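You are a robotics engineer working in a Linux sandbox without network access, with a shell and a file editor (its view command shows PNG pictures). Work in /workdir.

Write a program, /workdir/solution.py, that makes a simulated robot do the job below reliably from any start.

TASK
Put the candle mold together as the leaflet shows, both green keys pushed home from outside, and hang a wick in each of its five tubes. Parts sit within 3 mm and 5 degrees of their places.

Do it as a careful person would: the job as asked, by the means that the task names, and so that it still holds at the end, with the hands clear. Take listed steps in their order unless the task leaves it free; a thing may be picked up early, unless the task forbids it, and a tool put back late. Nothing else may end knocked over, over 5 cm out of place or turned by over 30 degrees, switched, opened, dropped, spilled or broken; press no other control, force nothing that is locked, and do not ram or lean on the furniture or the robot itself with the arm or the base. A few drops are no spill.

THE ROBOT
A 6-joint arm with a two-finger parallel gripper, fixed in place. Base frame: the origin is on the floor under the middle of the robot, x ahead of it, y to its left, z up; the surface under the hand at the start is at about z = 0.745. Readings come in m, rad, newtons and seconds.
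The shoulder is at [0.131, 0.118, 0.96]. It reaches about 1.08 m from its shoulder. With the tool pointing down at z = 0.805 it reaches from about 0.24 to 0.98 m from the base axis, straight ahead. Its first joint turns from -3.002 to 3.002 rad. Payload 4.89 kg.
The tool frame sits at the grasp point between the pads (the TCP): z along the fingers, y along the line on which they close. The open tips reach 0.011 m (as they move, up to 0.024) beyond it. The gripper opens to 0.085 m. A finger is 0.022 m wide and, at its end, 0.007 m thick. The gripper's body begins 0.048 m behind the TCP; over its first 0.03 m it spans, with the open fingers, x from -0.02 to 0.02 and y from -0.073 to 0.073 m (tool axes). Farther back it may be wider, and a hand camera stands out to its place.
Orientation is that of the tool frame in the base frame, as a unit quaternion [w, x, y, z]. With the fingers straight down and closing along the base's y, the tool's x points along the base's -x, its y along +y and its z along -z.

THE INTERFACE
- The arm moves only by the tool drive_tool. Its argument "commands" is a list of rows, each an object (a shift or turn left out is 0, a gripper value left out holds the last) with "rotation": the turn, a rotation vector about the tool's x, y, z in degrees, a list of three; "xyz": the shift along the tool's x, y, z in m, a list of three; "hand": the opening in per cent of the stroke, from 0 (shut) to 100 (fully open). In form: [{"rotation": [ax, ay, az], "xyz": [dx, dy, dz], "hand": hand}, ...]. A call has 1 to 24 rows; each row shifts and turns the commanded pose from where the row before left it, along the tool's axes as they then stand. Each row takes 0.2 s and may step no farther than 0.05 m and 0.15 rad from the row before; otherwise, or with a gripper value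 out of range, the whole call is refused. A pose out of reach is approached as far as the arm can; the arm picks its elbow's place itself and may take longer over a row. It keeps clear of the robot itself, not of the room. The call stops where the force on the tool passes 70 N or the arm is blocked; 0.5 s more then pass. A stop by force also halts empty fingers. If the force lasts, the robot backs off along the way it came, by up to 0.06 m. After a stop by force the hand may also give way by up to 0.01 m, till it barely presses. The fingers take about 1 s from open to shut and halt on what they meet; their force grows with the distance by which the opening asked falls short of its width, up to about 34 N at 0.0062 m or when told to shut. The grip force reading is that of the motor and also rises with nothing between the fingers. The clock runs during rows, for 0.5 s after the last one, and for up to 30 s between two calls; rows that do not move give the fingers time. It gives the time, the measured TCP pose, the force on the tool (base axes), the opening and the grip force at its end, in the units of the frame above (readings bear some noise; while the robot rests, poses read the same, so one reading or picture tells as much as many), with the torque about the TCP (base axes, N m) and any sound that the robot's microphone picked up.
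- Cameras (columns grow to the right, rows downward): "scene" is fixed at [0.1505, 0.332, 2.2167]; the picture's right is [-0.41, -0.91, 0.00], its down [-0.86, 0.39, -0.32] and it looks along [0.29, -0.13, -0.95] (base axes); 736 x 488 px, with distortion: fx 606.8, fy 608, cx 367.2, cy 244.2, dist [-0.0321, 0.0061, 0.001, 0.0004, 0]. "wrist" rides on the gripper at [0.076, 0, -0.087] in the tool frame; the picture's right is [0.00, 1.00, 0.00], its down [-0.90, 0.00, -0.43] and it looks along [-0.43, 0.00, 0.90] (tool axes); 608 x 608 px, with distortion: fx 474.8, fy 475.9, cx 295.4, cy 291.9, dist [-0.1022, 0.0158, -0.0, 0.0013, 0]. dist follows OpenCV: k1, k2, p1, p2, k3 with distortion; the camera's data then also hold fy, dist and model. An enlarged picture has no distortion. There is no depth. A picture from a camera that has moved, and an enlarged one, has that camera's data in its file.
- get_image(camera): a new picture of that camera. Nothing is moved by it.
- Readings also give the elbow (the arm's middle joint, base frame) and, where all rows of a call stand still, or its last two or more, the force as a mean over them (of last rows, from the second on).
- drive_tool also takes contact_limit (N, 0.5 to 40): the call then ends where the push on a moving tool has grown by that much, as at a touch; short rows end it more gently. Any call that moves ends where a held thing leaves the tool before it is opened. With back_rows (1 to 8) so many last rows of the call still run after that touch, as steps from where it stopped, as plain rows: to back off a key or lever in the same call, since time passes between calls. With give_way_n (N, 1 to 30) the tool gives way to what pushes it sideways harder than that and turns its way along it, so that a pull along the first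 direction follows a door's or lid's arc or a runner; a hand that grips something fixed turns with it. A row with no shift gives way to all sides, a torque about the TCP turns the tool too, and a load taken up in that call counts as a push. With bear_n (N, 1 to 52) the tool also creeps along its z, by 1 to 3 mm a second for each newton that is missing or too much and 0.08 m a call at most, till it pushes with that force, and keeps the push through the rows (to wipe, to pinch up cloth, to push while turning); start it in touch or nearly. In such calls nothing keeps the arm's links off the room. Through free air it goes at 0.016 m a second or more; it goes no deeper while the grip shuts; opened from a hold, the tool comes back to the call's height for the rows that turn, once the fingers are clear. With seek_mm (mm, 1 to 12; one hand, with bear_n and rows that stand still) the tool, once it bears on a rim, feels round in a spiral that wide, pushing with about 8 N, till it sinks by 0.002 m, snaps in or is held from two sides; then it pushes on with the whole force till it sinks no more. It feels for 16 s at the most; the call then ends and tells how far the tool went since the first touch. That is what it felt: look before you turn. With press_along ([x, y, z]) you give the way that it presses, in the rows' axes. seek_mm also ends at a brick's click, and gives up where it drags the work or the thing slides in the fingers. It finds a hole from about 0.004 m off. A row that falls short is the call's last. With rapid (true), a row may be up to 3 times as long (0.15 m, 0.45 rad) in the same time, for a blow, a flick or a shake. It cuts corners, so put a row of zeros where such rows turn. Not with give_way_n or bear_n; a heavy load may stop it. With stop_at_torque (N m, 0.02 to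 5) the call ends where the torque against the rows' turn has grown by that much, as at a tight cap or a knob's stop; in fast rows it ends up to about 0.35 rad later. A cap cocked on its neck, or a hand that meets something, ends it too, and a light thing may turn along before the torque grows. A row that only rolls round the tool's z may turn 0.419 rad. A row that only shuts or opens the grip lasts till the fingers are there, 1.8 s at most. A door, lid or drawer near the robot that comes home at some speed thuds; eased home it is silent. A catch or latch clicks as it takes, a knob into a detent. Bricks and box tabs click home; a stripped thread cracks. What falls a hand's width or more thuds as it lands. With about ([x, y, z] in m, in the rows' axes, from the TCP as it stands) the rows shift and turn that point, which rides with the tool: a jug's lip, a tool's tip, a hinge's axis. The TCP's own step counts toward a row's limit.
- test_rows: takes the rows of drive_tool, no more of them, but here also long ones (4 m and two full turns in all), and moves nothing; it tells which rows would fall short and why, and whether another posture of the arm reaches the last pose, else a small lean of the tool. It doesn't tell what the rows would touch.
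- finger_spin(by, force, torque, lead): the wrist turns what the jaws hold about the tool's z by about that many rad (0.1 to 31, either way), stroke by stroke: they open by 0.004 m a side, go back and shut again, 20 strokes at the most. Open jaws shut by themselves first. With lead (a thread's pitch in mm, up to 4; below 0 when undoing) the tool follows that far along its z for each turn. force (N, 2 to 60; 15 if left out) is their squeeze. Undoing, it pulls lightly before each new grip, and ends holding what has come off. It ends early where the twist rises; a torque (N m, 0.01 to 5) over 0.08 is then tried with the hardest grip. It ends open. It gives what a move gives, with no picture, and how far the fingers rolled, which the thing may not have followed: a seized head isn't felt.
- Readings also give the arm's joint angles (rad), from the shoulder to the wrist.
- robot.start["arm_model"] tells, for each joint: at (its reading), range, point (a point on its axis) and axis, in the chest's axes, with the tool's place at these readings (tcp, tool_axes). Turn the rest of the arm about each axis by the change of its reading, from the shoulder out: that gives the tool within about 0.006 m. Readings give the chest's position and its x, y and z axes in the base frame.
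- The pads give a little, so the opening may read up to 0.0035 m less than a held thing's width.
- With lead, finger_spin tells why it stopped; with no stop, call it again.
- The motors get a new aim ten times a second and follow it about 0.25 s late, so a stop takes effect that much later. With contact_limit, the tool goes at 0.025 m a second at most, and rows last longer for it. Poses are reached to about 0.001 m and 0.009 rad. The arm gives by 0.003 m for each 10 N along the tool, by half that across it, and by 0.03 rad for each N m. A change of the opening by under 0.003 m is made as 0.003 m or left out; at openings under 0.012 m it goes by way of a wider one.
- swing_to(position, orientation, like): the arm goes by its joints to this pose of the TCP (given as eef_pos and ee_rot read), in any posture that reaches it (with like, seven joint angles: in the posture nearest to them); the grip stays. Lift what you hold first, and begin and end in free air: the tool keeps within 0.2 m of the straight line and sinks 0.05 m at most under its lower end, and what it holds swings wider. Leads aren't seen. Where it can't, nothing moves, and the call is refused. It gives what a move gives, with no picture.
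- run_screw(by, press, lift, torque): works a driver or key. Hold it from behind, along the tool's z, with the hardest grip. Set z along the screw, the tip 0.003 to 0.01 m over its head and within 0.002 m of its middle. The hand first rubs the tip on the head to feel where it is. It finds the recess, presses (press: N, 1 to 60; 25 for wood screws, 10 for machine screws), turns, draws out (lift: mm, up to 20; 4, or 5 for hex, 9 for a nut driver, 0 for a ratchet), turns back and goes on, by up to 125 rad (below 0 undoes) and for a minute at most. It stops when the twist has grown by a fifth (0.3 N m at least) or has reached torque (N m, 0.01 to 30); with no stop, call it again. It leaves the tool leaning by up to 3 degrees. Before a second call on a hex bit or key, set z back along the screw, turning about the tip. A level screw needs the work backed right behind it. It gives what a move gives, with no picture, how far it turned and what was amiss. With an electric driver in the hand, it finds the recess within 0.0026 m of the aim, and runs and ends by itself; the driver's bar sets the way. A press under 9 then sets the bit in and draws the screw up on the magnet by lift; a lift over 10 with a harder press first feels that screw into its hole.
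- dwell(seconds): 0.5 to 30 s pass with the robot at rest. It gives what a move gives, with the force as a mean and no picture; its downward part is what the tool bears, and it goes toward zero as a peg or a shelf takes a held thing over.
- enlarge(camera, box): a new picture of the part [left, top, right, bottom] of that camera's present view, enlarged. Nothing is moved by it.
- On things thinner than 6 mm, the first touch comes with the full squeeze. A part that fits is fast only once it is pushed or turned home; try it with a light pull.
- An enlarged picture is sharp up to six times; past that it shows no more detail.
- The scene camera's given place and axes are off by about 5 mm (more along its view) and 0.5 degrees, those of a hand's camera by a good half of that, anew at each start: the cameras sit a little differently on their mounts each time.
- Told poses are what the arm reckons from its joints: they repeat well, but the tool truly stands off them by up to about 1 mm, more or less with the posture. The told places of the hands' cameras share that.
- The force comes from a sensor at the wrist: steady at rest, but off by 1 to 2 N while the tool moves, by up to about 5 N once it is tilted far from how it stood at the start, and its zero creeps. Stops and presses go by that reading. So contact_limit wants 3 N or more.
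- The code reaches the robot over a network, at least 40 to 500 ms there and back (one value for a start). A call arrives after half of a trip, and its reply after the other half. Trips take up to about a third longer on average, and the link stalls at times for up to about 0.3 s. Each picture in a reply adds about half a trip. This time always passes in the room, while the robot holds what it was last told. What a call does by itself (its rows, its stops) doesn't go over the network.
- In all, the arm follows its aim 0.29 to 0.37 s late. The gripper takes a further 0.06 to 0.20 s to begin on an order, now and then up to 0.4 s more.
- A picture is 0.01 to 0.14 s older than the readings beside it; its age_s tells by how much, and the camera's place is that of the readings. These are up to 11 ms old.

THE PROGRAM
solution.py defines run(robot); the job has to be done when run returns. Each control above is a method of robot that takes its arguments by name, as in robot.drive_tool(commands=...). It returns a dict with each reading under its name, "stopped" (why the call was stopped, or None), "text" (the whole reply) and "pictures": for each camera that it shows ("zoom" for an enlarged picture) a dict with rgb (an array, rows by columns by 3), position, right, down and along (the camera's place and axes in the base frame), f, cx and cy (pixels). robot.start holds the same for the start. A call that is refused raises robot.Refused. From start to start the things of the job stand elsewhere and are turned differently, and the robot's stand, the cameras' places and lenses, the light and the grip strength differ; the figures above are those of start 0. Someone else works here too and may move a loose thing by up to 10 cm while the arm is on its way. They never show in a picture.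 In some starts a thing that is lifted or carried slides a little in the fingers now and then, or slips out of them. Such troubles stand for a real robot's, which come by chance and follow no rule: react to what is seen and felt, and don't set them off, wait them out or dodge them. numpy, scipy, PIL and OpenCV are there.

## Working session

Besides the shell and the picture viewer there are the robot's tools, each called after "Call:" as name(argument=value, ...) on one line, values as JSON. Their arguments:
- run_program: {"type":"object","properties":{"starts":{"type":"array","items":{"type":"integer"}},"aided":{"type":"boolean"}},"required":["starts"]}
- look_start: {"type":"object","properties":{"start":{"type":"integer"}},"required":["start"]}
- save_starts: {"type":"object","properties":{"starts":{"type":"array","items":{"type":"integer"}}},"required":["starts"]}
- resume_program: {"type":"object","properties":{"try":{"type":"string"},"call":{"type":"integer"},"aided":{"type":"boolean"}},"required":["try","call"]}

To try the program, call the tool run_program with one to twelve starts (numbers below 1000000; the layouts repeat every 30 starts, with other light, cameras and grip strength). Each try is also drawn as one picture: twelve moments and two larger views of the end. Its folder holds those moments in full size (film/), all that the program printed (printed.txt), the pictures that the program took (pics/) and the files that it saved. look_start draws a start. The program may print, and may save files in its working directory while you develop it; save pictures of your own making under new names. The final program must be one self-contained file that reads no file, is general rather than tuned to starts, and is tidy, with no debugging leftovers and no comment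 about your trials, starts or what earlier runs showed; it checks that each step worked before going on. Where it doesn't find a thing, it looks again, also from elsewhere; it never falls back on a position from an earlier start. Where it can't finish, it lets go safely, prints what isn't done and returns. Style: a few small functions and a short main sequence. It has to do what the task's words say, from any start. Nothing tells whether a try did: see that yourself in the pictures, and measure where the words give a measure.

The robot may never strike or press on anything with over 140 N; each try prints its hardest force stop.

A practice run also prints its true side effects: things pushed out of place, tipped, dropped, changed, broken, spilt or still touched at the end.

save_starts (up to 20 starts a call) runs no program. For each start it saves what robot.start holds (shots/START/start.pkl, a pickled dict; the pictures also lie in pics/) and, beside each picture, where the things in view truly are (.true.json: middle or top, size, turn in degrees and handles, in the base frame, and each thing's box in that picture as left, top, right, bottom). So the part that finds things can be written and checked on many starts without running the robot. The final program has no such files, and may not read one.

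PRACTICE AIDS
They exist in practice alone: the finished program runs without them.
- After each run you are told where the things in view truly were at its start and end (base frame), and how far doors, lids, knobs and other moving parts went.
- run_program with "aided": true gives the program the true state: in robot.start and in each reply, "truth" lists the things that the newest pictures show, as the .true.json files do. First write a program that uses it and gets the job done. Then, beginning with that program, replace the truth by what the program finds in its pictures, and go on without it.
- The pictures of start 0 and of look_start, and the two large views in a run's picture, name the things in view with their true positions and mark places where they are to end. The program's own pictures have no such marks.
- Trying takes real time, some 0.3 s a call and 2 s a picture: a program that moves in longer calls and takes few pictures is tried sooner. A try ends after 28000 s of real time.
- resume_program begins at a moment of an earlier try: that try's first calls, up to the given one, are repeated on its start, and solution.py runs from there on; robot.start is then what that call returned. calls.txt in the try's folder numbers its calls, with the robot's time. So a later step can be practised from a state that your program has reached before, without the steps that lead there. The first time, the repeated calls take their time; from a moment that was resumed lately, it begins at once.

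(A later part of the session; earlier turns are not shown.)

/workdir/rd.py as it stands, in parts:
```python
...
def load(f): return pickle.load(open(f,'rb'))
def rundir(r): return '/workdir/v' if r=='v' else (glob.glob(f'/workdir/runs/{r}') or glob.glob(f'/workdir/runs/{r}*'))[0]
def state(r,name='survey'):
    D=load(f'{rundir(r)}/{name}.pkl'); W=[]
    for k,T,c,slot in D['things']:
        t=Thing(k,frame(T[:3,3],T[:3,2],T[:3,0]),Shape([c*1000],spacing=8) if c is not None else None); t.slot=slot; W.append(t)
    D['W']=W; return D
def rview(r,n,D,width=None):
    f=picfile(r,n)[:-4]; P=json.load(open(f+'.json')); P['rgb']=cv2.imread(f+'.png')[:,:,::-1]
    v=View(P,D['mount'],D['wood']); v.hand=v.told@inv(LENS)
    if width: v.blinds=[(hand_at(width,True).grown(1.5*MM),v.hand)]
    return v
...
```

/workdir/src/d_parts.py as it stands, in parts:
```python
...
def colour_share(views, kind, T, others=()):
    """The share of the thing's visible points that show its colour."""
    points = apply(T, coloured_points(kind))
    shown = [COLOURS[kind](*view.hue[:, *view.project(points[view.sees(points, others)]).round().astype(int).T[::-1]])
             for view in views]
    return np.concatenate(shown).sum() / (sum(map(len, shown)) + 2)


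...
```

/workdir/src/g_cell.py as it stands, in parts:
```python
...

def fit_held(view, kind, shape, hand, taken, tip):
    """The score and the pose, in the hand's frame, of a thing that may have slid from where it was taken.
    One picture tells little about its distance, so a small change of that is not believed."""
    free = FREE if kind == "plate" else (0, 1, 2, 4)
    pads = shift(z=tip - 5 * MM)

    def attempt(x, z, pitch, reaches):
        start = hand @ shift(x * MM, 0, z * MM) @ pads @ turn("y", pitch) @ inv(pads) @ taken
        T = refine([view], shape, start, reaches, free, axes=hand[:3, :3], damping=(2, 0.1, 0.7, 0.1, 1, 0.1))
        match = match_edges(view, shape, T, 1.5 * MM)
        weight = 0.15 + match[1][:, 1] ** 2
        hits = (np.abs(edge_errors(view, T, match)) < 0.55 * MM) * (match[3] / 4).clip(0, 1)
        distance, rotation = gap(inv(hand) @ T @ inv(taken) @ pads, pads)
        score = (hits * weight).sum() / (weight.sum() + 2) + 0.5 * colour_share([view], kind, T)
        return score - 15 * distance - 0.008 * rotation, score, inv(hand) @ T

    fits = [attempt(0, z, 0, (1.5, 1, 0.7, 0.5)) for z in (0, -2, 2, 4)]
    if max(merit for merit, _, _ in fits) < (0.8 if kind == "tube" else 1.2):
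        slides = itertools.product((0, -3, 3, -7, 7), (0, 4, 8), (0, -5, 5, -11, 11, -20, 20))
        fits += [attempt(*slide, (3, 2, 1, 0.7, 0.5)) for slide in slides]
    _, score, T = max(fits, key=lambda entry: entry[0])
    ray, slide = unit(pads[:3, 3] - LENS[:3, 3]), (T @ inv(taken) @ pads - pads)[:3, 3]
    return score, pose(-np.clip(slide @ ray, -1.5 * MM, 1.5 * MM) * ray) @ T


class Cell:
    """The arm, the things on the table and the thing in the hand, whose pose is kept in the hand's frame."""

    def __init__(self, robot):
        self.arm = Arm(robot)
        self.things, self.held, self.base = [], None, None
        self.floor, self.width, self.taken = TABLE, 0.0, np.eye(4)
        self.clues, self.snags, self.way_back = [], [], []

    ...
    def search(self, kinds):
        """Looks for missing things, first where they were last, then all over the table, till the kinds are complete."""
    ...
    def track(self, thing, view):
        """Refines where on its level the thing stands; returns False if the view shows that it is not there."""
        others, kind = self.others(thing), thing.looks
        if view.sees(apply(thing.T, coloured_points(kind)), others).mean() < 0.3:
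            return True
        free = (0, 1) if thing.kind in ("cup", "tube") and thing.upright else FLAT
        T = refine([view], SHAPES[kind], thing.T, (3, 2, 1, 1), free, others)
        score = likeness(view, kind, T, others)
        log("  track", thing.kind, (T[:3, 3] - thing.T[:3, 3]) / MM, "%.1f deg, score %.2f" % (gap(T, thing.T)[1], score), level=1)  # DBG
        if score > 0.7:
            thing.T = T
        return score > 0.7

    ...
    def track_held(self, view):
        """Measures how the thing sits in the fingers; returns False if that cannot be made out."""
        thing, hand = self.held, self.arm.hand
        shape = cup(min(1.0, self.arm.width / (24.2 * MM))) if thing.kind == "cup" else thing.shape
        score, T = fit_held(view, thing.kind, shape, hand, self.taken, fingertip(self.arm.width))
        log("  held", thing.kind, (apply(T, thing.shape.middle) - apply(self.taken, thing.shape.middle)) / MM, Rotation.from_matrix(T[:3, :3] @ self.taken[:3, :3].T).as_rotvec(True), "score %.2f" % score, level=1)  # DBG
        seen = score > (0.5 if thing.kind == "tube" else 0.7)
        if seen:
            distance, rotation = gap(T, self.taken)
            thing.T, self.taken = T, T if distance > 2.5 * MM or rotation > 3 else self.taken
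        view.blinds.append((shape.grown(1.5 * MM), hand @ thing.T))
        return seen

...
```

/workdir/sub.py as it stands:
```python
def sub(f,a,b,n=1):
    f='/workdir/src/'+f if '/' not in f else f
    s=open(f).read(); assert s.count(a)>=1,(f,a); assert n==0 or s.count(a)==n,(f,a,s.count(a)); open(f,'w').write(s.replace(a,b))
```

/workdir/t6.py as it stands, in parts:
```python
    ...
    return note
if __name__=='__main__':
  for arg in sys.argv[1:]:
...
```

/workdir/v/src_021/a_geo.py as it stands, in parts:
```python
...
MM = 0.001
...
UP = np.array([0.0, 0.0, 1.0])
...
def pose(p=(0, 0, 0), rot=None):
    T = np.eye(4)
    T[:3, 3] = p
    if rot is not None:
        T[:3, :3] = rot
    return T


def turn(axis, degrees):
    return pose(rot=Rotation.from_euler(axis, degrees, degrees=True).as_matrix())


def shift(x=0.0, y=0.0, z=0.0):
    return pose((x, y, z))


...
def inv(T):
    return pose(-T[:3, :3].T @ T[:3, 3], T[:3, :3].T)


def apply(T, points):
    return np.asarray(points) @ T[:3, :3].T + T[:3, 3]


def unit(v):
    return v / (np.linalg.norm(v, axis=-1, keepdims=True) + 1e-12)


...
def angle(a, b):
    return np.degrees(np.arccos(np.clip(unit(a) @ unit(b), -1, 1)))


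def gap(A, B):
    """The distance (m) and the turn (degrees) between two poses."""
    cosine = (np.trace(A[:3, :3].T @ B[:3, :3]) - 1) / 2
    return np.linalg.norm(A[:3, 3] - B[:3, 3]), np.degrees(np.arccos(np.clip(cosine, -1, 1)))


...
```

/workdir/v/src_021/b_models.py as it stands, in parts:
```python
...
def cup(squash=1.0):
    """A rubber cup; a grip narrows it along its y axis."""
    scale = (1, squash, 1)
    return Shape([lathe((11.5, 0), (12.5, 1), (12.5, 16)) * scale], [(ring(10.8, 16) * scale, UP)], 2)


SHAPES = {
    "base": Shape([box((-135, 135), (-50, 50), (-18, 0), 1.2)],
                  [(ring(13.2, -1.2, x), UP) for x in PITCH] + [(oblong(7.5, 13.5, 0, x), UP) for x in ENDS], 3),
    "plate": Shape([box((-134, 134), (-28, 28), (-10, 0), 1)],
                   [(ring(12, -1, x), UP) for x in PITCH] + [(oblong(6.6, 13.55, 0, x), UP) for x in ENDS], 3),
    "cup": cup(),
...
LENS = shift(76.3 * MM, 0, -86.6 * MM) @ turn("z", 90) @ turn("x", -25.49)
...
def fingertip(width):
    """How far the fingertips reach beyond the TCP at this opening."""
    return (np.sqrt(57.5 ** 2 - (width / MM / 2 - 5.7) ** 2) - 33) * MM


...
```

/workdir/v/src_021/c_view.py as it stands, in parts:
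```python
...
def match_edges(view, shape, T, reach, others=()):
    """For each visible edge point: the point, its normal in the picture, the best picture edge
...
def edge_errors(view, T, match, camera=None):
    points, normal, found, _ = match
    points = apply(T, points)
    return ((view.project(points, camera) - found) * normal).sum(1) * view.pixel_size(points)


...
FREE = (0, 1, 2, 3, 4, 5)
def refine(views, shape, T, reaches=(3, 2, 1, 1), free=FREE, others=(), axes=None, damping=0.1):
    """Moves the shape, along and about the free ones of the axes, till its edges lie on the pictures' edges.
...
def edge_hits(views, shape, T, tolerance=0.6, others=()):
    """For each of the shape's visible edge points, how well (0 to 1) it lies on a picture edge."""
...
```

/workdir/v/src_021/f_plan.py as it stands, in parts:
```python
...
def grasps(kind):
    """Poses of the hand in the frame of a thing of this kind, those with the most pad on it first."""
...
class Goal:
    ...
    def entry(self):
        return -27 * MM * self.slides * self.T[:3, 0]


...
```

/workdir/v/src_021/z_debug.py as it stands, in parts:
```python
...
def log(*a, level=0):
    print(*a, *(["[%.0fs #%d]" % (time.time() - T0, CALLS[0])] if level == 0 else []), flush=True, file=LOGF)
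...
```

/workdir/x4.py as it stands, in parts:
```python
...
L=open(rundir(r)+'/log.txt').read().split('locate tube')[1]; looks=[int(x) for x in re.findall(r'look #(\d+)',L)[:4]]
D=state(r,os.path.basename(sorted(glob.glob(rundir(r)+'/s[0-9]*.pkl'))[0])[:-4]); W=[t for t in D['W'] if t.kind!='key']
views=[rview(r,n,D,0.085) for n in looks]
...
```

```bash
cd /workdir; export OMP_NUM_THREADS=1 OPENBLAS_NUM_THREADS=1; python3 pv.py 022_start47 721 723 725 729 754 756 crop=150,130,450,608 k=1.3 cols=3; cat t7.py; grep -n "def refine" -A42 src/c_view.py; grep -n "def match_edges" -B22 -A32 src/c_view.py
```

```text
# in-hand tracker test on recorded looks: t7.py RUN:offset kinds
exec(open('/workdir/rd.py').read())
import re
def cases(run,off):
    D=state(run,'end'); out=[]; cur=None
    for l in open(rundir(run)+'/log.txt'):
        m=re.match(r'plan (\w+) .*tip \[(.*?)\] slant (\d+)',l)
        if m: cur=dict(kind=m[1],tip=np.array(m[2].split(),float),slant=float(m[3]),looks=[]); out.append(cur)
        if cur is None: continue
        m=re.match(r'  gripped ([\d.]+)',l)
        if m: cur['w']=float(m[1])*MM
        m=re.match(r' +look #(\d+)',l)
        if m: n=int(m[1])+off
        if l.startswith('  held'): cur['looks'].append(n)
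    return D,[c for c in out if c['looks']]
rng=np.random.default_rng(1)
for arg in sys.argv[2:]:
  run,off=arg.split(':'); D,cs=cases(run,int(off))
  for c in cs:
    kind=c['kind']
    if kind not in sys.argv[1]: continue
    shape=cup(min(1,c['w']/0.0242)) if kind=='cup' else SHAPES[kind]
    vs=[rview(run,n,D,c['w']) for n in c['looks'][:3]]
    gs=[g for g in grasps(kind) if np.allclose(apply(g.G,(0,0,fingertip(g.width)))/MM,c['tip'],atol=0.06) and abs(angle(g.G[:3,2],-UP)-c['slant'])<0.6]
    T0=max((inv(g.G) for g in gs),key=lambda T:edge_hits(vs[:1],shape,vs[0].hand@T,1.5).sum()); tip=fingertip(c['w']); pads=shift(z=tip-5*MM)
    def err(T,T0): 
        M=inv(pads)@T@inv(T0)@pads; return '%4.1f %4.1f %3.0f'%(M[0,3]/MM,M[2,3]/MM,np.degrees(cv2.Rodrigues(M[:3,:3])[0][1,0]))
    row=[]; t0=time.time()
    for v in vs:
        s,T=fit_held(v,kind,shape,v.hand,T0,tip); row.append('%.2f %s'%(s,err(T,T0)))
    row2=[]
    for v,(x,z,p) in zip(vs+vs[:1],((0,3,0),(0,7,0),(1,2,8),(0,0,-15))):
        s,T1=fit_held(v,kind,shape,v.hand,pads@inv(shift(x*MM,0,z*MM)@turn('y',p))@inv(pads)@T0,tip); row2.append(err(T1,T0))
    print('%-5s s%2.0f'%(kind,c['slant']),' | '.join(row),' || ',' | '.join(row2),'%.0fs'%(time.time()-t0),flush=True)
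138:def refine(views, shape, T, reaches=(3, 2, 1, 1), free=FREE, others=(), axes=None, damping=0.1):
139-    """Moves the shape, along and about the free ones of the axes, till its edges lie on the pictures' edges.
140-    The reaches are search widths in mm; the damping holds back moves that hardly show."""
141-    grain = np.array([view.pixel_size(T[:3, 3]) for view in views])
142-    for reach in reaches:
143-        matches = [match_edges(view, shape, T, reach * MM, others) for view in views]
144-        weight = np.concatenate([m[3].clip(0, 6) / 6 * share for m, share in zip(matches, grain.min() / grain)])
145-        if weight.sum() < 5:
146-            break
147-        centre = pose(apply(T, shape.middle), axes)
148-
149-        def moved(v):
150-            return centre @ twist(np.eye(6)[:, free] @ v) @ inv(centre) @ T
151-
152-        def errors(v):
153-            trial = moved(v)
154-            return np.concatenate([edge_errors(view, trial, m) for view, m in zip(views, matches)])
155-
156-        stiffness = (np.repeat([1, shape.radius ** 2], 3) * damping)[list(free)]
157-        T = moved(robust_step(errors, len(free), weight, 0.7 * reach * MM, stiffness))
158-    return T
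159-
160-
161-def edge_hits(views, shape, T, tolerance=0.6, others=()):
162-    """For each of the shape's visible edge points, how well (0 to 1) it lies on a picture edge."""
163-    hits = []
164-    for view in views:
165-        limit = max(tolerance * MM, view.pixel_size(T[:3, 3]))
166-        match = match_edges(view, shape, T, 2.5 * limit, others)
167-        hits.append((np.abs(edge_errors(view, T, match)) < limit) * (match[3] / 4).clip(0, 1))
168-    return np.concatenate(hits)
169-
170-
171-def support(views, shape, T, tolerance=0.6, others=()):
172-    hits = edge_hits(views, shape, T, tolerance, others)
173-    return hits.sum() / (len(hits) + 8)
174-
175-
176-def calibrate(views, shape, T):
177-    """The camera's mount, and the pose of a level shape, on which all the views agree."""
178-    mount = np.eye(4)
179-    for reaches in ((10, 7, 4, 2), (3, 2), (1.5,), (1,), (0.7,)):
180-        matches = [match_edges(view, shape, refine([view], shape, T, reaches[:-1], FLAT), reaches[-1] * MM)
69-                if len(corners) > 2:
70-                    cv2.fillConvexPoly(image, cv2.convexHull(self.project(corners).round().astype(np.int32)), 1)
71-        return image > 0
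72-
73-
74-def sample(image, pixels):
75-    pixels = pixels.astype(np.float32)
76-    return cv2.remap(image, pixels[..., 0], pixels[..., 1], cv2.INTER_LINEAR, borderMode=cv2.BORDER_REPLICATE)
77-
78-
79-def visible_edges(view, shape, T, others=()):
80-    """The indices of the shape's edge points that show in the view."""
81-    eye = apply(inv(T), view.eye)
82-    sight = unit(eye - shape.points)
83-    left, right = (sight * shape.left).sum(1), (sight * shape.right).sum(1)
84-    shown = np.where(shape.rim, left > 0.15, (left * right < 0) | (shape.crease & (left > 0) & (right > 0)))
85-    index = np.flatnonzero(shown)
86-    lifted = shape.points + MM * np.where(shape.rim[:, None], 1.5 * shape.left, 0.2 * sight)
87-    index = index[~shape.hides(lifted[index], eye)]
88-    return index[view.sees(apply(T, shape.points[index]), others)]
89-
90-
91:def match_edges(view, shape, T, reach, others=()):
92-    """For each visible edge point: the point, its normal in the picture, the best picture edge
93-    within `reach` (m) along that normal, and that edge's strength."""
94-    index = visible_edges(view, shape, T, others)
95-    if len(index) < 3:
96-        return np.zeros((0, 3)), np.zeros((0, 2)), np.zeros((0, 2)), np.zeros(0)
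97-    points = apply(T, shape.points[index])
98-    pixels = view.project(points)
99-    along = unit(view.project(points + 1e-4 * shape.tangents[index] @ T[:3, :3].T) - pixels)
100-    normal = along[:, ::-1] * (1, -1)
101-    span = max(2.0, reach / np.median(view.pixel_size(points)))
102-    stride = max(0.7, span / 10)
103-    steps = np.arange(-int(span / stride) - 2, int(span / stride) + 3) * stride
104-    lines = pixels[:, None] + steps[None, :, None] * normal[:, None]
105-    colour = sum(sample(view.lab, lines + k * along[:, None]) for k in (-1.5, 0, 1.5)) / 3
106-    slope = np.linalg.norm(colour[:, 2:] - colour[:, :-2], axis=2)
107-    before, here, after = slope[:, :-2], slope[:, 1:-1], slope[:, 2:]
108-    peaks = np.where((here >= before) & (here > after), here, 0)
109-    best = (np.sqrt(peaks) * np.exp(-0.7 * (steps[2:-2] / span) ** 2)).argmax(1)
110-    pick = np.arange(len(best)), best
111-    fraction = (0.5 * (before - after) / np.minimum(before - 2 * here + after, -1e-6))[pick].clip(-1, 1)
112-    offset = steps[2:-2][best] + fraction * stride
113-    return shape.points[index], normal, pixels + offset[:, None] * normal, peaks[pick]
114-
115-
116-def edge_errors(view, T, match, camera=None):
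117-    points, normal, found, _ = match
118-    points = apply(T, points)
119-    return ((view.project(points, camera) - found) * normal).sum(1) * view.pixel_size(points)
120-
121-
122-def robust_step(errors, count, weight, scale, stiffness):
123-    """Minimises errors(v) over v by reweighted least squares on its linearisation at 0."""
```

View /workdir/v/a.png

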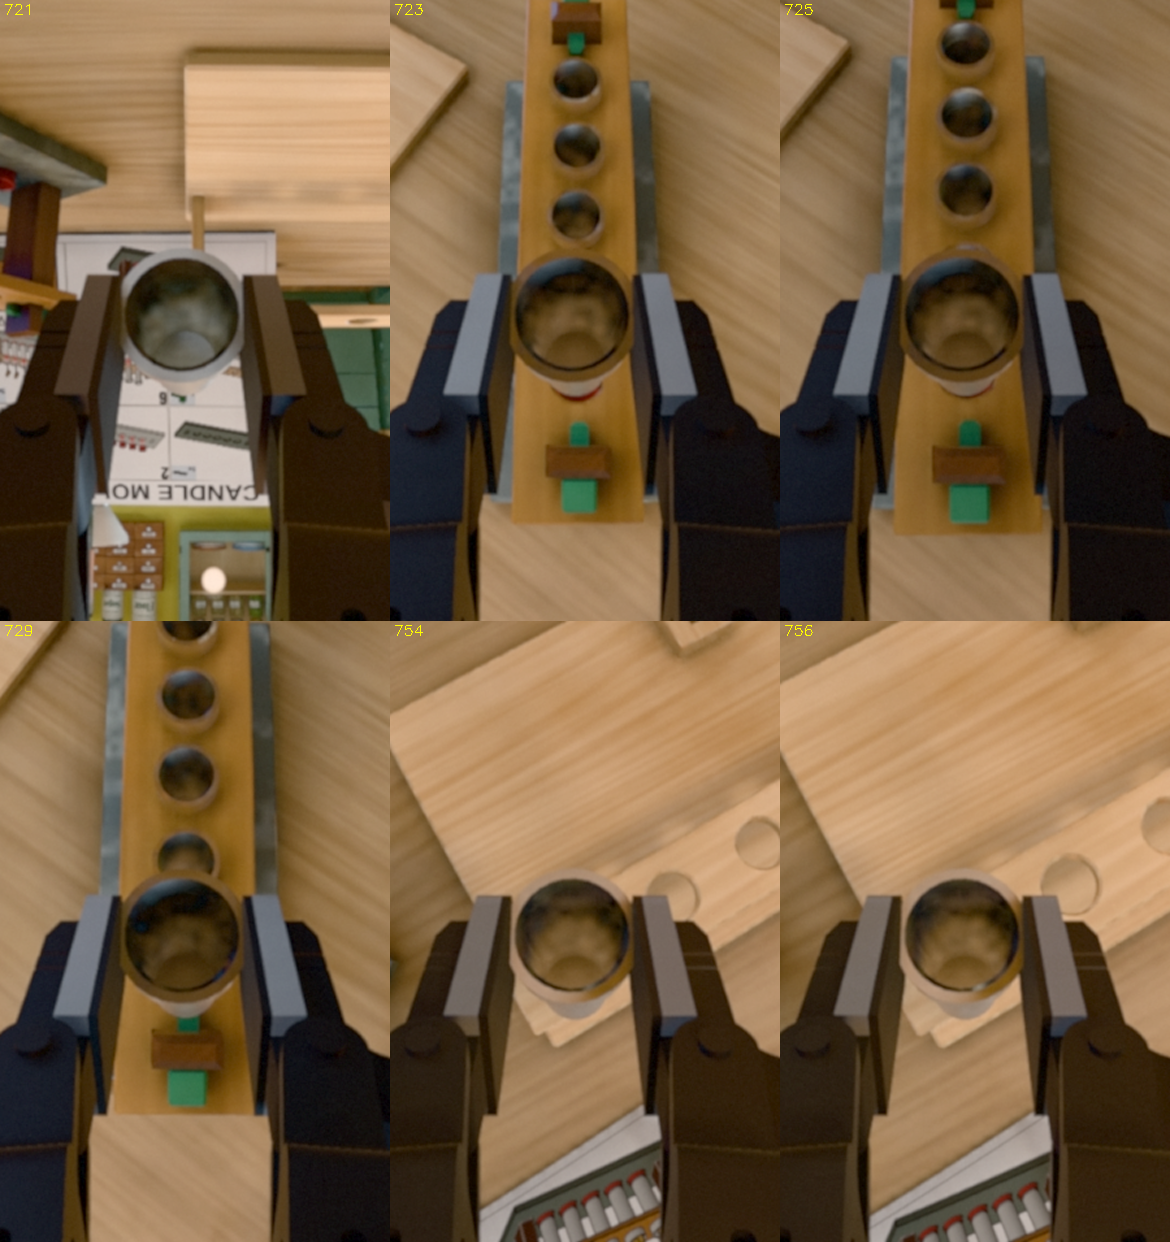

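```bash
cd /workdir; cat > t.py <<'E'
import glob,re,numpy as np
N={}
for f in sorted(glob.glob('runs/01[6-9]*/log.txt')+glob.glob('runs/02*/log.txt')):
    L=open(f).read().split('\n'); plan=None
    for i,l in enumerate(L):
        if l.startswith('plan'): plan=l; k=0
        m=re.match(r'  held (\w+) \[(.*?)\] \[(.*?)\] score ([-\d.]+)',l)
        if m:
            d=np.array(m[2].split(),float); r=np.array(m[3].split(),float); N[m[1]]=N.get(m[1],0)+1; k+=1
            if np.linalg.norm(d)>2.5 or np.linalg.norm(r)>3:
                look=[x for x in L[:i] if 'look #' in x][-1].split('#')[1]
                nxt=next((x for x in L[i:] if x.startswith(('  home','TROUBLE'))),'')
                if k<5: print(f.split('/')[1],look,k,m[1],re.search(r'slant \d+',plan)[0],d,'%.0f'%r[1],m[4],'->',nxt[:26])
print(N)
E
python3 t.py
```

```text
016_start14 107 1 cup slant 0 [ 0.6  1.8 -0.4] 7 0.41 -> TROUBLE the cup is no long
016_start14 146 1 cup slant 0 [ 1.7 -0.   0.5] 6 0.35 ->   home: short by -1.7 F [-
016_start15 112 1 cup slant 0 [3.7 1.2 6.6] 1 0.57 ->   home: short by -3.3 F [0
016_start15 176 2 post slant 0 [0.3 0.1 3.2] 0 1.32 ->   home: short by -0.0 F [0
016_start15 329 2 key slant 0 [0.5 0.2 5.9] -4 1.41 ->   home: short by -2.7 F [1
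016_start16 51 3 cup slant 0 [-1.  -0.2  2.4] -0 1.27 ->   home: short by -3.4 F [-
016_start17 440 1 wick slant 0 [6.8 0.2 2. ] 5 0.33 ->   home: short by 0.5 F [1.
016_start18 151 2 post slant 0 [1.  0.3 3.2] 0 1.41 ->   home: short by 11.6 F [-
016_start18 297 1 key slant 0 [-0.2  0.3  1. ] -3 1.12 ->   home: short by 17.9 F [-
016_start18 299 2 key slant 0 [-0.4  0.   0.8] -3 1.43 ->   home: short by 17.9 F [-
016_start18 306 4 key slant 0 [-5.9  0.1 -0.7] -11 1.25 -> TROUBLE the key cannot be 
016_start18 356 1 key slant 0 [0.2 0.3 1.6] -5 1.15 ->   home: short by 17.3 F [-
016_start18 365 4 key slant 0 [-6.2  0.1 -0.2] -12 1.24 -> TROUBLE the key cannot be 
016_start22 186 1 post slant 45 [ 0.6 -0.7  0.2] 6 1.25 ->   home: short by -3.2 F [ 
016_start22 190 3 post slant 45 [-2.2  0.3 -2.2] -6 1.37 ->   home: short by -3.2 F [ 
016_start22 259 3 key slant 0 [-0.6 -0.5 -3.7] 1 1.01 -> TROUBLE the key cannot be 
016_start22 261 4 key slant 0 [0.9 0.  2.4] -7 1.01 -> TROUBLE the key cannot be 
016_start22 444 2 key slant 15 [-0.9 -0.5  0.2] 4 1.38 ->   home: short by -2.5 F [-
016_start23 88 2 cup slant 15 [-0.3  0.1  3.1] -0 1.27 ->   home: short by -1.6 F [ 
016_start23 171 1 post slant 0 [-0.6 -0.1  0.2] -4 0.39 ->   home: short by 0.4 F [ 1
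016_start23 343 1 tube slant 0 [11.3  0.6  1.5] 10 0.58 ->   home: short by 1.2 F [0.
016_start26 145 1 post slant 0 [0.5 0.  4.3] 0 1.37 ->   home: short by 0.7 F [ 0
016_start26 164 1 post slant 45 [0.5 0.5 0.3] 3 1.34 ->   home: short by 14.3 F [ 
016_start26 273 2 key slant 0 [0.9 0.  2.2] 5 1.36 ->   home: short by -2.0 F [ 
016_start26 344 2 key slant 0 [3.2 1.9 3.1] -3 0.40 ->   home: short by 1.0 F [ 2
016_start26 385 2 key slant 0 [ 4.6 -1.8  6.8] 2 0.47 -> TROUBLE no key can be take
016_start29 149 1 post slant 0 [-1.  -1.4  2.8] 0 0.68 ->   home: short by 9.3 F [-0
016_start29 151 2 post slant 0 [-1.2 -0.7 -0.1] -5 0.29 ->   home: short by 9.3 F [-0
016_start29 304 1 tube slant 0 [2.  0.3 2.7] 0 0.86 ->   home: short by 2.6 F [-1
016_start6 125 2 cup slant 15 [-0.4  0.4  3.1] 0 1.34 ->   home: short by -2.9 F [-
016_start6 242 2 key slant 45 [-0.5 -0.4  0.1] -5 1.29 ->   home: short by 2.2 F [ 1
017_start0 49 2 cup slant 0 [-0.9  0.1  2.7] 0 1.26 ->   home: short by 0.2 F [0.
017_start0 182 1 post slant 120 [0.4 0.1 1.2] -5 1.22 ->   home: short by 0.2 F [ 0
017_start16 49 2 cup slant 0 [-1.  -0.2  2.5] 0 1.23 ->   home: short by -0.4 F [-
017_start2 192 2 post slant 0 [0.6 0.3 3.2] 0 1.34 ->   home: short by 0.8 F [-0
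017_start26 106 4 cup slant 0 [-0.5 -0.2  0.4] -9 1.30 ->   home: short by 1.6 F [-0
017_start26 313 2 key slant 0 [ 1.1 -0.1  2.6] -2 1.37 ->   home: short by -2.6 F [ 
017_start26 315 3 key slant 0 [ 1.  -0.1  2.4] -2 1.44 ->   home: short by -2.6 F [ 
017_start3 279 2 key slant 0 [ 1.9 -0.3 -1.6] 0 1.06 ->   home: short by -1.6 F [-
017_start4 548 4 wick slant 0 [ 1.1 -0.1  2.4] -0 1.36 ->   home: short by 3.5 F [0.
017_start7 72 4 cup slant 0 [-0.2  0.4  1.8] -3 1.27 ->   home: short by 5.0 F [-0
017_start7 118 3 cup slant 0 [-0.8  0.5  2.5] -0 1.21 ->   home: short by 4.9 F [-0
017_start7 122 4 cup slant 0 [-0.7  0.1  0. ] -6 1.18 ->   home: short by -0.2 F [0
017_start8 73 1 cup slant 0 [-1.6 -0.6  2.9] -0 1.32 ->   home: short by -1.4 F [0
017_start8 93 1 cup slant 15 [-0.4 -0.2  3.6] 0 1.23 ->   home: short by -0.2 F [ 
017_start8 113 1 cup slant 15 [-3.2 -0.4  5.9] -1 1.31 ->   home: short by 3.9 F [0.
017_start8 132 1 cup slant 0 [-1.3 -0.6  2.4] -0 1.24 ->   home: short by -0.5 F [0
017_start8 186 1 cup slant 45 [-2.5 -0.6  4. ] -0 1.33 ->   home: short by -1.7 F [ 
018_start11 125 1 cup slant 45 [ 0.2 -0.2  0.1] 4 1.13 ->   home: short by 0.8 F [ 1
018_start11 153 4 cup slant 0 [10.9  0.1  7.4] 11 1.18 ->   home: short by -2.6 F [ 
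018_start12 103 4 cup slant 0 [8.2 0.3 4.6] -8 1.10 ->   home: short by 0.6 F [0.
018_start12 128 4 cup slant 0 [8.7 0.5 7.4] -8 1.14 ->   home: short by -2.4 F [0
018_start13 85 1 cup slant 15 [-0.1  0.2  0.4] -3 1.24 ->   home: short by 0.3 F [ 1
018_start18 99 4 cup slant 0 [ 8.1 -0.7  7.3] -8 1.07 ->   home: short by -3.2 F [0
018_start18 137 2 cup slant 30 [-0.8  0.4  2.6] -0 1.25 ->   home: short by -1.0 F [0
018_start18 163 4 cup slant 0 [ 8.3 -0.6  7. ] -6 1.12 ->   home: short by -2.5 F [-
018_start18 187 3 post slant 0 [0.9 0.3 3.5] 0 1.43 ->   home: short by 11.5 F [ 
018_start19 114 4 cup slant 0 [9.8 0.1 8.8] 3 1.06 ->   home: short by -4.6 F [-
018_start25 188 1 post slant 0 [1.1 0.3 2.5] -0 1.44 ->   home: short by 10.9 F [ 
018_start25 267 1 key slant 0 [ 0.2  0.5 -0.1] -3 1.39 ->   home: short by 0.8 F [0.
018_start25 348 2 tube slant 0 [0.5 0.3 2.9] -0 0.87 ->   home: short by 2.3 F [0.
018_start25 388 1 tube slant 45 [3.  0.4 4.1] 5 0.92 ->   home: short by 0.5 F [0.
018_start27 118 2 cup slant 45 [ 0.2 -0.3  0.1] 4 1.31 ->   home: short by 1.3 F [0.
018_start28 126 1 cup slant 15 [ 0.6 -0.2 -0.7] 5 1.26 ->   home: short by -0.0 F [-
018_start28 130 3 cup slant 15 [-0.3 -0.   0.9] -5 1.32 ->   home: short by -0.0 F [-
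018_start28 370 2 tube slant 45 [ 1.1 -0.1  2.5] 2 0.93 ->   home: short by -0.3 F [ 
018_start5 55 4 cup slant 0 [7.9 0.9 6.3] -7 1.06 ->   home: short by -0.2 F [-
018_start8 135 4 cup slant 0 [9.6 1.  8.5] 3 1.04 ->   home: short by -4.0 F [-
018_start8 160 4 cup slant 0 [9.2 0.3 7.1] -6 1.05 ->   home: short by -2.0 F [0
018_start8 233 1 cup slant 45 [-1.9  0.2  3.3] -1 1.32 ->   home: short by 2.4 F [ 0
018_start8 261 4 cup slant 0 [11.  -0.7  8.7] 9 1.22 ->   home: short by -4.5 F [-
018_start8 310 1 cup slant 15 [-1.5 -0.   0.5] -7 1.23 ->   home: short by 2.4 F [0.
018_start8 548 4 tube slant 0 [ 0.9 -0.1  3.6] -0 0.90 ->   home: short by 1.9 F [ 0
019_start10 371 2 key slant 90 [0.7 0.7 1.5] 9 1.30 ->   home: short by 0.1 F [ 0
021_start30 76 4 cup slant 0 [ 8.5 -0.1  6.6] -5 1.10 -> TROUBLE the cup has slid i
021_start30 462 1 tube slant 0 [ 2.7 -0.1  0.2] 3 0.88 ->   home: short by 1.6 F [0.
021_start31 55 4 cup slant 0 [7.6 0.3 6. ] -5 1.08 ->   home: short by -1.6 F [-
021_start33 61 4 cup slant 0 [11.2 -0.8  9.1] 9 1.22 ->   home: short by -4.2 F [-
021_start33 166 4 cup slant 0 [ 8.5 -0.8  6.9] -7 1.20 ->   home: short by -2.3 F [ 
021_start33 461 2 wick slant 0 [ 1.7 -0.4  2.6] 0 1.33 ->   home: short by 2.5 F [ 0
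021_start34 64 4 cup slant 0 [8.1 0.8 5.6] -6 1.09 ->   home: short by -0.4 F [0
021_start34 531 1 wick slant 0 [ 0.9 -0.1  2.4] -0 1.36 ->   home: short by 3.2 F [3.
021_start35 114 1 cup slant 15 [-1.5 -0.6  2.8] -1 1.26 ->   home: short by 1.7 F [-0
021_start36 69 2 cup slant 15 [ 0.5 -0.1 -0.5] 5 1.22 ->   home: short by 4.8 F [-1
021_start36 71 3 cup slant 15 [-0.4  0.   0.8] -4 1.34 ->   home: short by 4.8 F [-1
021_start37 313 3 tube slant 0 [ 1.6 -0.1  2.1] -0 0.87 ->   home: short by 1.9 F [-0
021_start37 450 2 wick slant 0 [ 1.5 -0.2  3.3] -1 1.30 ->   home: short by 1.9 F [-0
021_start38 78 4 cup slant 0 [8.9 1.1 9.2] 3 1.08 ->   home: short by -4.6 F [-
021_start38 129 2 cup slant 0 [ 0.  -0.1  0.6] 4 1.26 ->   home: short by 1.2 F [-2
021_start39 232 2 key slant 0 [ 1.3 -0.   2.4] -1 1.29 ->   home: short by 1.5 F [-1
021_start39 505 2 wick slant 0 [ 4.7  0.5 -0.1] 6 1.04 ->   home: short by 84.2 F [-
021_start39 511 4 wick slant 0 [-5.  -0.  -0.2] -7 1.25 ->   home: short by 0.6 F [-0
021_start40 329 2 tube slant 0 [1.4 0.  2.4] 0 0.84 ->   home: short by 2.0 F [-1
021_start40 485 1 wick slant 0 [ 1.1 -0.3  2.7] -1 1.22 ->   home: short by 3.1 F [-0
021_start41 100 4 cup slant 0 [-5.7 -0.9 -4. ] -1 0.99 -> TROUBLE the cup cannot be 
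021_start41 239 1 post slant 60 [ 0.2 -0.7  1.1] -3 1.37 ->   home: short by 12.1 F [ 
021_start41 310 4 post slant 45 [-2.2 -0.  -1.5] -0 1.18 ->   home: short by 19.4 F [1
022_start42 329 1 key slant 60 [-0.8 -0.3 -1.1] 3 1.18 -> TROUBLE the hand was stopp
022_start42 368 1 key slant 105 [-4.3 -0.6  1.5] -2 1.03 ->   home: short by -2.2 F [0
022_start42 485 1 tube slant 0 [ 6.1 -1.1  0.6] 6 0.71 ->   home: short by 95.1 F [0
022_start42 489 3 tube slant 0 [ 6.2 -0.4 -0.1] 6 0.74 ->   home: short by 95.1 F [0
022_start44 1078 1 wick slant 105 [ 3.2 -0.8  1.2] -0 0.96 ->   home: short by 2.4 F [-1
022_start44 1080 2 wick slant 105 [ 2.  -0.6 -4. ] -4 1.07 ->   home: short by 2.4 F [-1
022_start46 243 2 key slant 0 [ 1.8 -0.  -1.9] 1 1.37 ->   home: short by -1.6 F [-
022_start46 473 2 tube slant 0 [-4.5  0.5 -0.4] -5 0.84 ->   home: short by 1.8 F [-0
022_start47 126 1 cup slant 15 [ 0.3 -0.2 -0.1] 4 1.18 ->   home: short by 0.3 F [-1
022_start47 513 3 tube slant 0 [0.7 0.2 2.9] -0 0.87 ->   home: short by 1.8 F [-1
022_start47 725 3 tube slant 45 [5.1 0.3 4.4] 6 0.93 ->   home: short by 88.2 F [-
022_start47 803 1 tube slant 45 [0.7 0.2 3.8] 2 0.96 ->   home: short by 0.2 F [ 0
{'cup': 946, 'post': 435, 'plate': 215, 'key': 537, 'tube': 969, 'wick': 659}
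```

```bash
cd /workdir; export OMP_NUM_THREADS=1 OPENBLAS_NUM_THREADS=1; cp -r src v/src_022; cat > t.py <<'E'
from sub import sub
s=open('src/g_cell.py').read()
a=s.index('def fit_held'); b=s.index('class Cell:')
new='''def fit_held(view, kind, shape, hand, taken, last, tip):
    """The score and the pose, in the hand's frame, of a thing that may have slid from where it was taken or last seen.
    One picture tells little about its distance, so a small change of that is not believed."""
    pads = shift(z=tip - 5 * MM)

    def weighed(T):
        match = match_edges(view, shape, T, 1.5 * MM)
        weight = 0.15 + match[1][:, 1] ** 2
        return weight @ ((np.abs(edge_errors(view, T, match)) < 0.55 * MM) * (match[3] / 4).clip(0, 1)), weight.sum()

    def attempt(start, x, z, pitch, roll, reaches):
        start = hand @ shift(x * MM, 0, z * MM) @ pads @ turn("y", pitch) @ turn("x", roll) @ inv(pads) @ start
        free = FREE if kind == "plate" or roll else (0, 1, 2, 4)
        T = refine([view], shape, start, reaches, free, axes=hand[:3, :3], damping=(2, 0.1, 0.7, 0.1, 1, 0.1))
        hits, count = weighed(T)
        score = hits / (max(count, usual) + 2) + 0.5 * colour_share([view], kind, T)
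        (distance, rotation), (further, _) = (gap(inv(hand) @ T @ inv(before) @ pads, pads) for before in (taken, last))
        return score - 15 * min(distance, further) - 0.008 * rotation, score, inv(hand) @ T

    usual = weighed(hand @ taken)[1]
    starts = [taken] if gap(taken, last)[0] < 2 * MM else [taken, last]
    fits = [attempt(start, 0, z, 0, 0, (1.5, 1, 0.7, 0.5)) for start in starts for z in (0, -2, 2, 4)]
    if max(merit for merit, _, _ in fits) < (0.8 if kind == "tube" else 1.2):
        slides = [*itertools.product((0, -3, 3, -7, 7), (0, 4, 8), (0, -5, 5, -11, 11, -20, 20), (0,)),
                  *itertools.product((0,), (0, 4), (0, -5, 5), (-4, 4, -8, 8) if kind == "tube" else ())]
        fits += [attempt(taken, *slide, (3, 2, 1, 0.7, 0.5)) for slide in slides]
    _, score, T = max(fits, key=lambda entry: entry[0])
    ray, slide = unit(pads[:3, 3] - LENS[:3, 3]), (T @ inv(taken) @ pads - pads)[:3, 3]
    return score, pose(-np.clip(slide @ ray, -1.5 * MM, 1.5 * MM) * ray) @ T


'''
open('src/g_cell.py','w').write(s[:a]+new+s[b:])
sub('g_cell.py','fit_held(view, thing.kind, shape, hand, self.taken, fingertip(self.arm.width))','fit_held(view, thing.kind, shape, hand, self.taken, thing.T, fingertip(self.arm.width))')
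sub('g_cell.py','''            distance, rotation = gap(T, self.taken)
            thing.T, self.taken = T, T if distance > 2.5 * MM or rotation > 3 else self.taken
''','''            thing.T = T
''')
E
python3 t.py; cat > t7.py <<'E'
# in-hand tracker replay on recorded looks: t7.py kinds RUN..   (env ALL=1 prints every case)
exec(open('/workdir/rd.py').read())
import re
def cases(run):
    d=rundir(run); f='end' if os.path.exists(d+'/end.pkl') else os.path.basename(sorted(glob.glob(d+'/s[0-9]*.pkl'))[-1])[:-4]
    D=state(run,f); out=[]; cur=None
    for l in open(d+'/log.txt'):
        m=re.match(r'plan (\w+) .*tip \[(.*?)\] slant (\d+)',l)
        if m: cur=dict(kind=m[1],tip=np.array(m[2].split(),float),slant=float(m[3]),looks=[],old=[],home=[]); out.append(cur)
        if cur is None: continue
        m=re.match(r'  gripped ([\d.]+) of [\d.]+, off ([-\d.]+) ([-\d.]+)',l)
        if m: cur['w']=float(m[1])*MM; cur['off']=shift(float(m[2])*MM,0,float(m[3])*MM)
        m=re.match(r' +look #(\d+)',l)
        if m: n=int(m[1])
        m=re.match(r'  held (\w+) \[(.*?)\] \[(.*?)\] score ([-\d.]+)',l)
        if m: cur['looks'].append(n); cur['old'].append((np.array(m[2].split(),float),np.array(m[3].split(),float),float(m[4])))
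        m=re.match(r'  home: short by ([-\d.]+)',l)
        if m: cur['home'].append(m[1])
    return D,[c for c in out if c['looks'] and 'off' in c]
if __name__=='__main__':
 for pat in sys.argv[2:]:
  for d in sorted(glob.glob('/workdir/runs/'+pat)):
    run=os.path.basename(d); D,cs=cases(run); tot=0
    for c in cs:
        kind=c['kind']
        if kind not in sys.argv[1]: continue
        shape=cup(min(1,c['w']/0.0242)) if kind=='cup' else SHAPES[kind]
        vs=[rview(run,n,D,c['w']) for n in c['looks'][:int(os.environ.get('N',5))]]
        gs=[g for g in grasps(kind) if np.allclose(apply(g.G,(0,0,fingertip(g.width)))/MM,c['tip'],atol=0.06) and abs(angle(g.G[:3,2],-UP)-c['slant'])<0.6]
        if not gs: continue
        T0=max((c['off']@inv(g.G) for g in gs),key=lambda T:edge_hits(vs[:1],shape,vs[0].hand@T,1.5).sum()); tip=fingertip(c['w'])
        row=[]; odd=False; T=T0; t0=time.time(); tot+=1
        for v,(od,orot,os_) in zip(vs,c['old']):
            s,T1=fit_held(v,kind,shape,v.hand,T0,T,tip)
            if s>(0.5 if kind=='tube' else 0.7): T=T1
            else: odd=True
            dd=(apply(T1,shape.middle)-apply(T0,shape.middle))/MM; r=Rotation.from_matrix(T1[:3,:3]@T0[:3,:3].T).as_rotvec(True)
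            odd|=np.linalg.norm(dd)>2.5 or np.linalg.norm(r)>3 or np.linalg.norm(od)>2.5 or np.linalg.norm(orot)>3
            row.append('%.2f %4.1f %4.1f r%.0f p%.0f (%.2f %4.1f %4.1f p%.0f)'%(s,dd[0],dd[2],r[0],r[1],os_,od[0],od[2],orot[1]))
        if odd or os.environ.get('ALL'): print(run,c['looks'][0],kind,'s%.0f'%c['slant'],' | '.join(row),c['home'][:3],'%.0fs'%(time.time()-t0),flush=True)
E
(timeout 560 python3 t7.py tube '022*' > v/o1.txt &  timeout 560 python3 t7.py tube '021*' '018_start2[58]' > v/o2.txt; wait); cat v/o1.txt v/o2.txt
```

```text
022_start42 485 tube s0 0.82  6.8  0.5 r-7 p6 (0.71  6.1  0.6 p6) | 0.89  6.8  0.5 r-7 p6 (0.59 -0.7  0.0 p-1) | 0.86  6.9  0.5 r-7 p6 (0.74  6.2 -0.1 p6) | 0.84  7.0  0.4 r-7 p6 (0.58 -1.7  0.8 p-1) | 0.85  7.0  0.4 r-7 p7 (0.62 -1.1 -1.7 p-2) ['95.1', '94.5', '96.3'] 6s
022_start46 471 tube s0 1.04 -6.2 -0.5 r-0 p-7 (0.86 -1.2 -0.8 p-2) | 0.84 -6.2 -0.5 r-0 p-7 (0.84 -4.5 -0.4 p-5) | 0.87 -6.1 -0.5 r-0 p-7 (0.87  0.0  0.0 p0) ['1.8'] 3s
022_start47 509 tube s0 0.87  0.2 -0.0 r-0 p0 (0.86  0.3 -0.0 p0) | 0.84  0.8  2.4 r-0 p-0 (0.85  0.9  2.2 p-0) | 0.87  0.7  2.8 r0 p-0 (0.87  0.7  2.9 p-0) ['1.8'] 1s
022_start47 721 tube s45 1.03 -0.0  1.6 r0 p-0 (1.04 -0.1  1.6 p-0) | 0.84  0.2  1.1 r-0 p-1 (0.84  0.1  1.1 p-0) | 0.83  0.3  1.1 r0 p-0 (0.93  5.1  4.4 p6) | 0.84  0.2  0.9 r0 p-1 (0.90 -0.1  0.7 p0) | 0.87  0.0  0.9 r-0 p-1 (0.92 -0.2  0.9 p0) ['88.2', '87.7', '87.9'] 0s
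022_start47 803 tube s45 0.88  0.7  3.8 r0 p2 (0.96  0.7  3.8 p2) | 0.84  0.8  0.6 r0 p-0 (0.92  0.5  0.4 p1) | 0.85  0.8  0.6 r0 p-0 (0.94  0.5  0.4 p1) ['0.2'] 0s
021_start30 462 tube s0 0.89  2.7  0.1 r-0 p3 (0.88  2.7  0.2 p3) | 0.99  2.6  0.2 r-0 p3 (0.99 -0.1  0.0 p-0) | 0.99  2.6  0.2 r-0 p3 (0.99 -0.1  0.0 p-0) ['1.6'] 1s
021_start30 1016 tube s0 0.95  1.7  0.2 r0 p2 (0.92  0.9  0.2 p1) | 0.88  2.0  0.1 r-0 p2 (0.89  1.9  0.1 p2) | 0.83  1.6  0.1 r-0 p2 (0.90 -0.1 -0.0 p-0) | 0.93  2.1  0.1 r-0 p2 (0.94  0.1  0.0 p0) | 0.98  2.5 -0.4 r-0 p3 (0.98  0.5 -0.5 p1) ['10.9', '10.4', '11.2'] 0s
021_start37 309 tube s0 0.89  0.2  0.5 r0 p-1 (0.89  0.2  0.5 p-0) | 0.84  1.9  1.6 r-0 p-0 (0.84  1.9  1.6 p-0) | 0.87  1.9  1.6 r0 p-0 (0.87  1.6  2.1 p-0) ['1.9'] 1s
021_start40 327 tube s0 1.22  0.1  0.2 r-0 p-0 (1.22  0.1  0.2 p-0) | 0.83  1.4  2.4 r-0 p0 (0.84  1.4  2.4 p0) | 0.87  1.5  2.4 r-0 p0 (0.87 -0.0  0.2 p0) ['2.0'] 1s
018_start25 346 tube s0 0.86  0.2  0.1 r0 p0 (0.87  0.2  0.1 p0) | 0.87  0.5  2.9 r-0 p-0 (0.87  0.5  2.9 p-0) | 0.90  0.5  3.0 r-0 p0 (0.90 -0.0  0.2 p0) ['2.3'] 0s
018_start25 388 tube s45 0.90 -0.3  1.2 r2 p-0 (0.92  3.0  4.1 p5) | 0.85  0.0  1.1 r0 p0 (0.95 -0.2  0.8 p0) | 0.83 -0.1  1.2 r-0 p0 (0.94 -0.2  0.7 p0) ['0.5'] 1s
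018_start28 368 tube s45 0.86  0.3  0.2 r0 p-0 (0.86  0.4  0.2 p-0) | 0.85  0.3  0.1 r0 p-0 (0.93  1.1  2.5 p2) | 0.87  0.3  0.2 r-0 p-0 (0.95  0.3  0.3 p0) ['-0.3'] 0s
```

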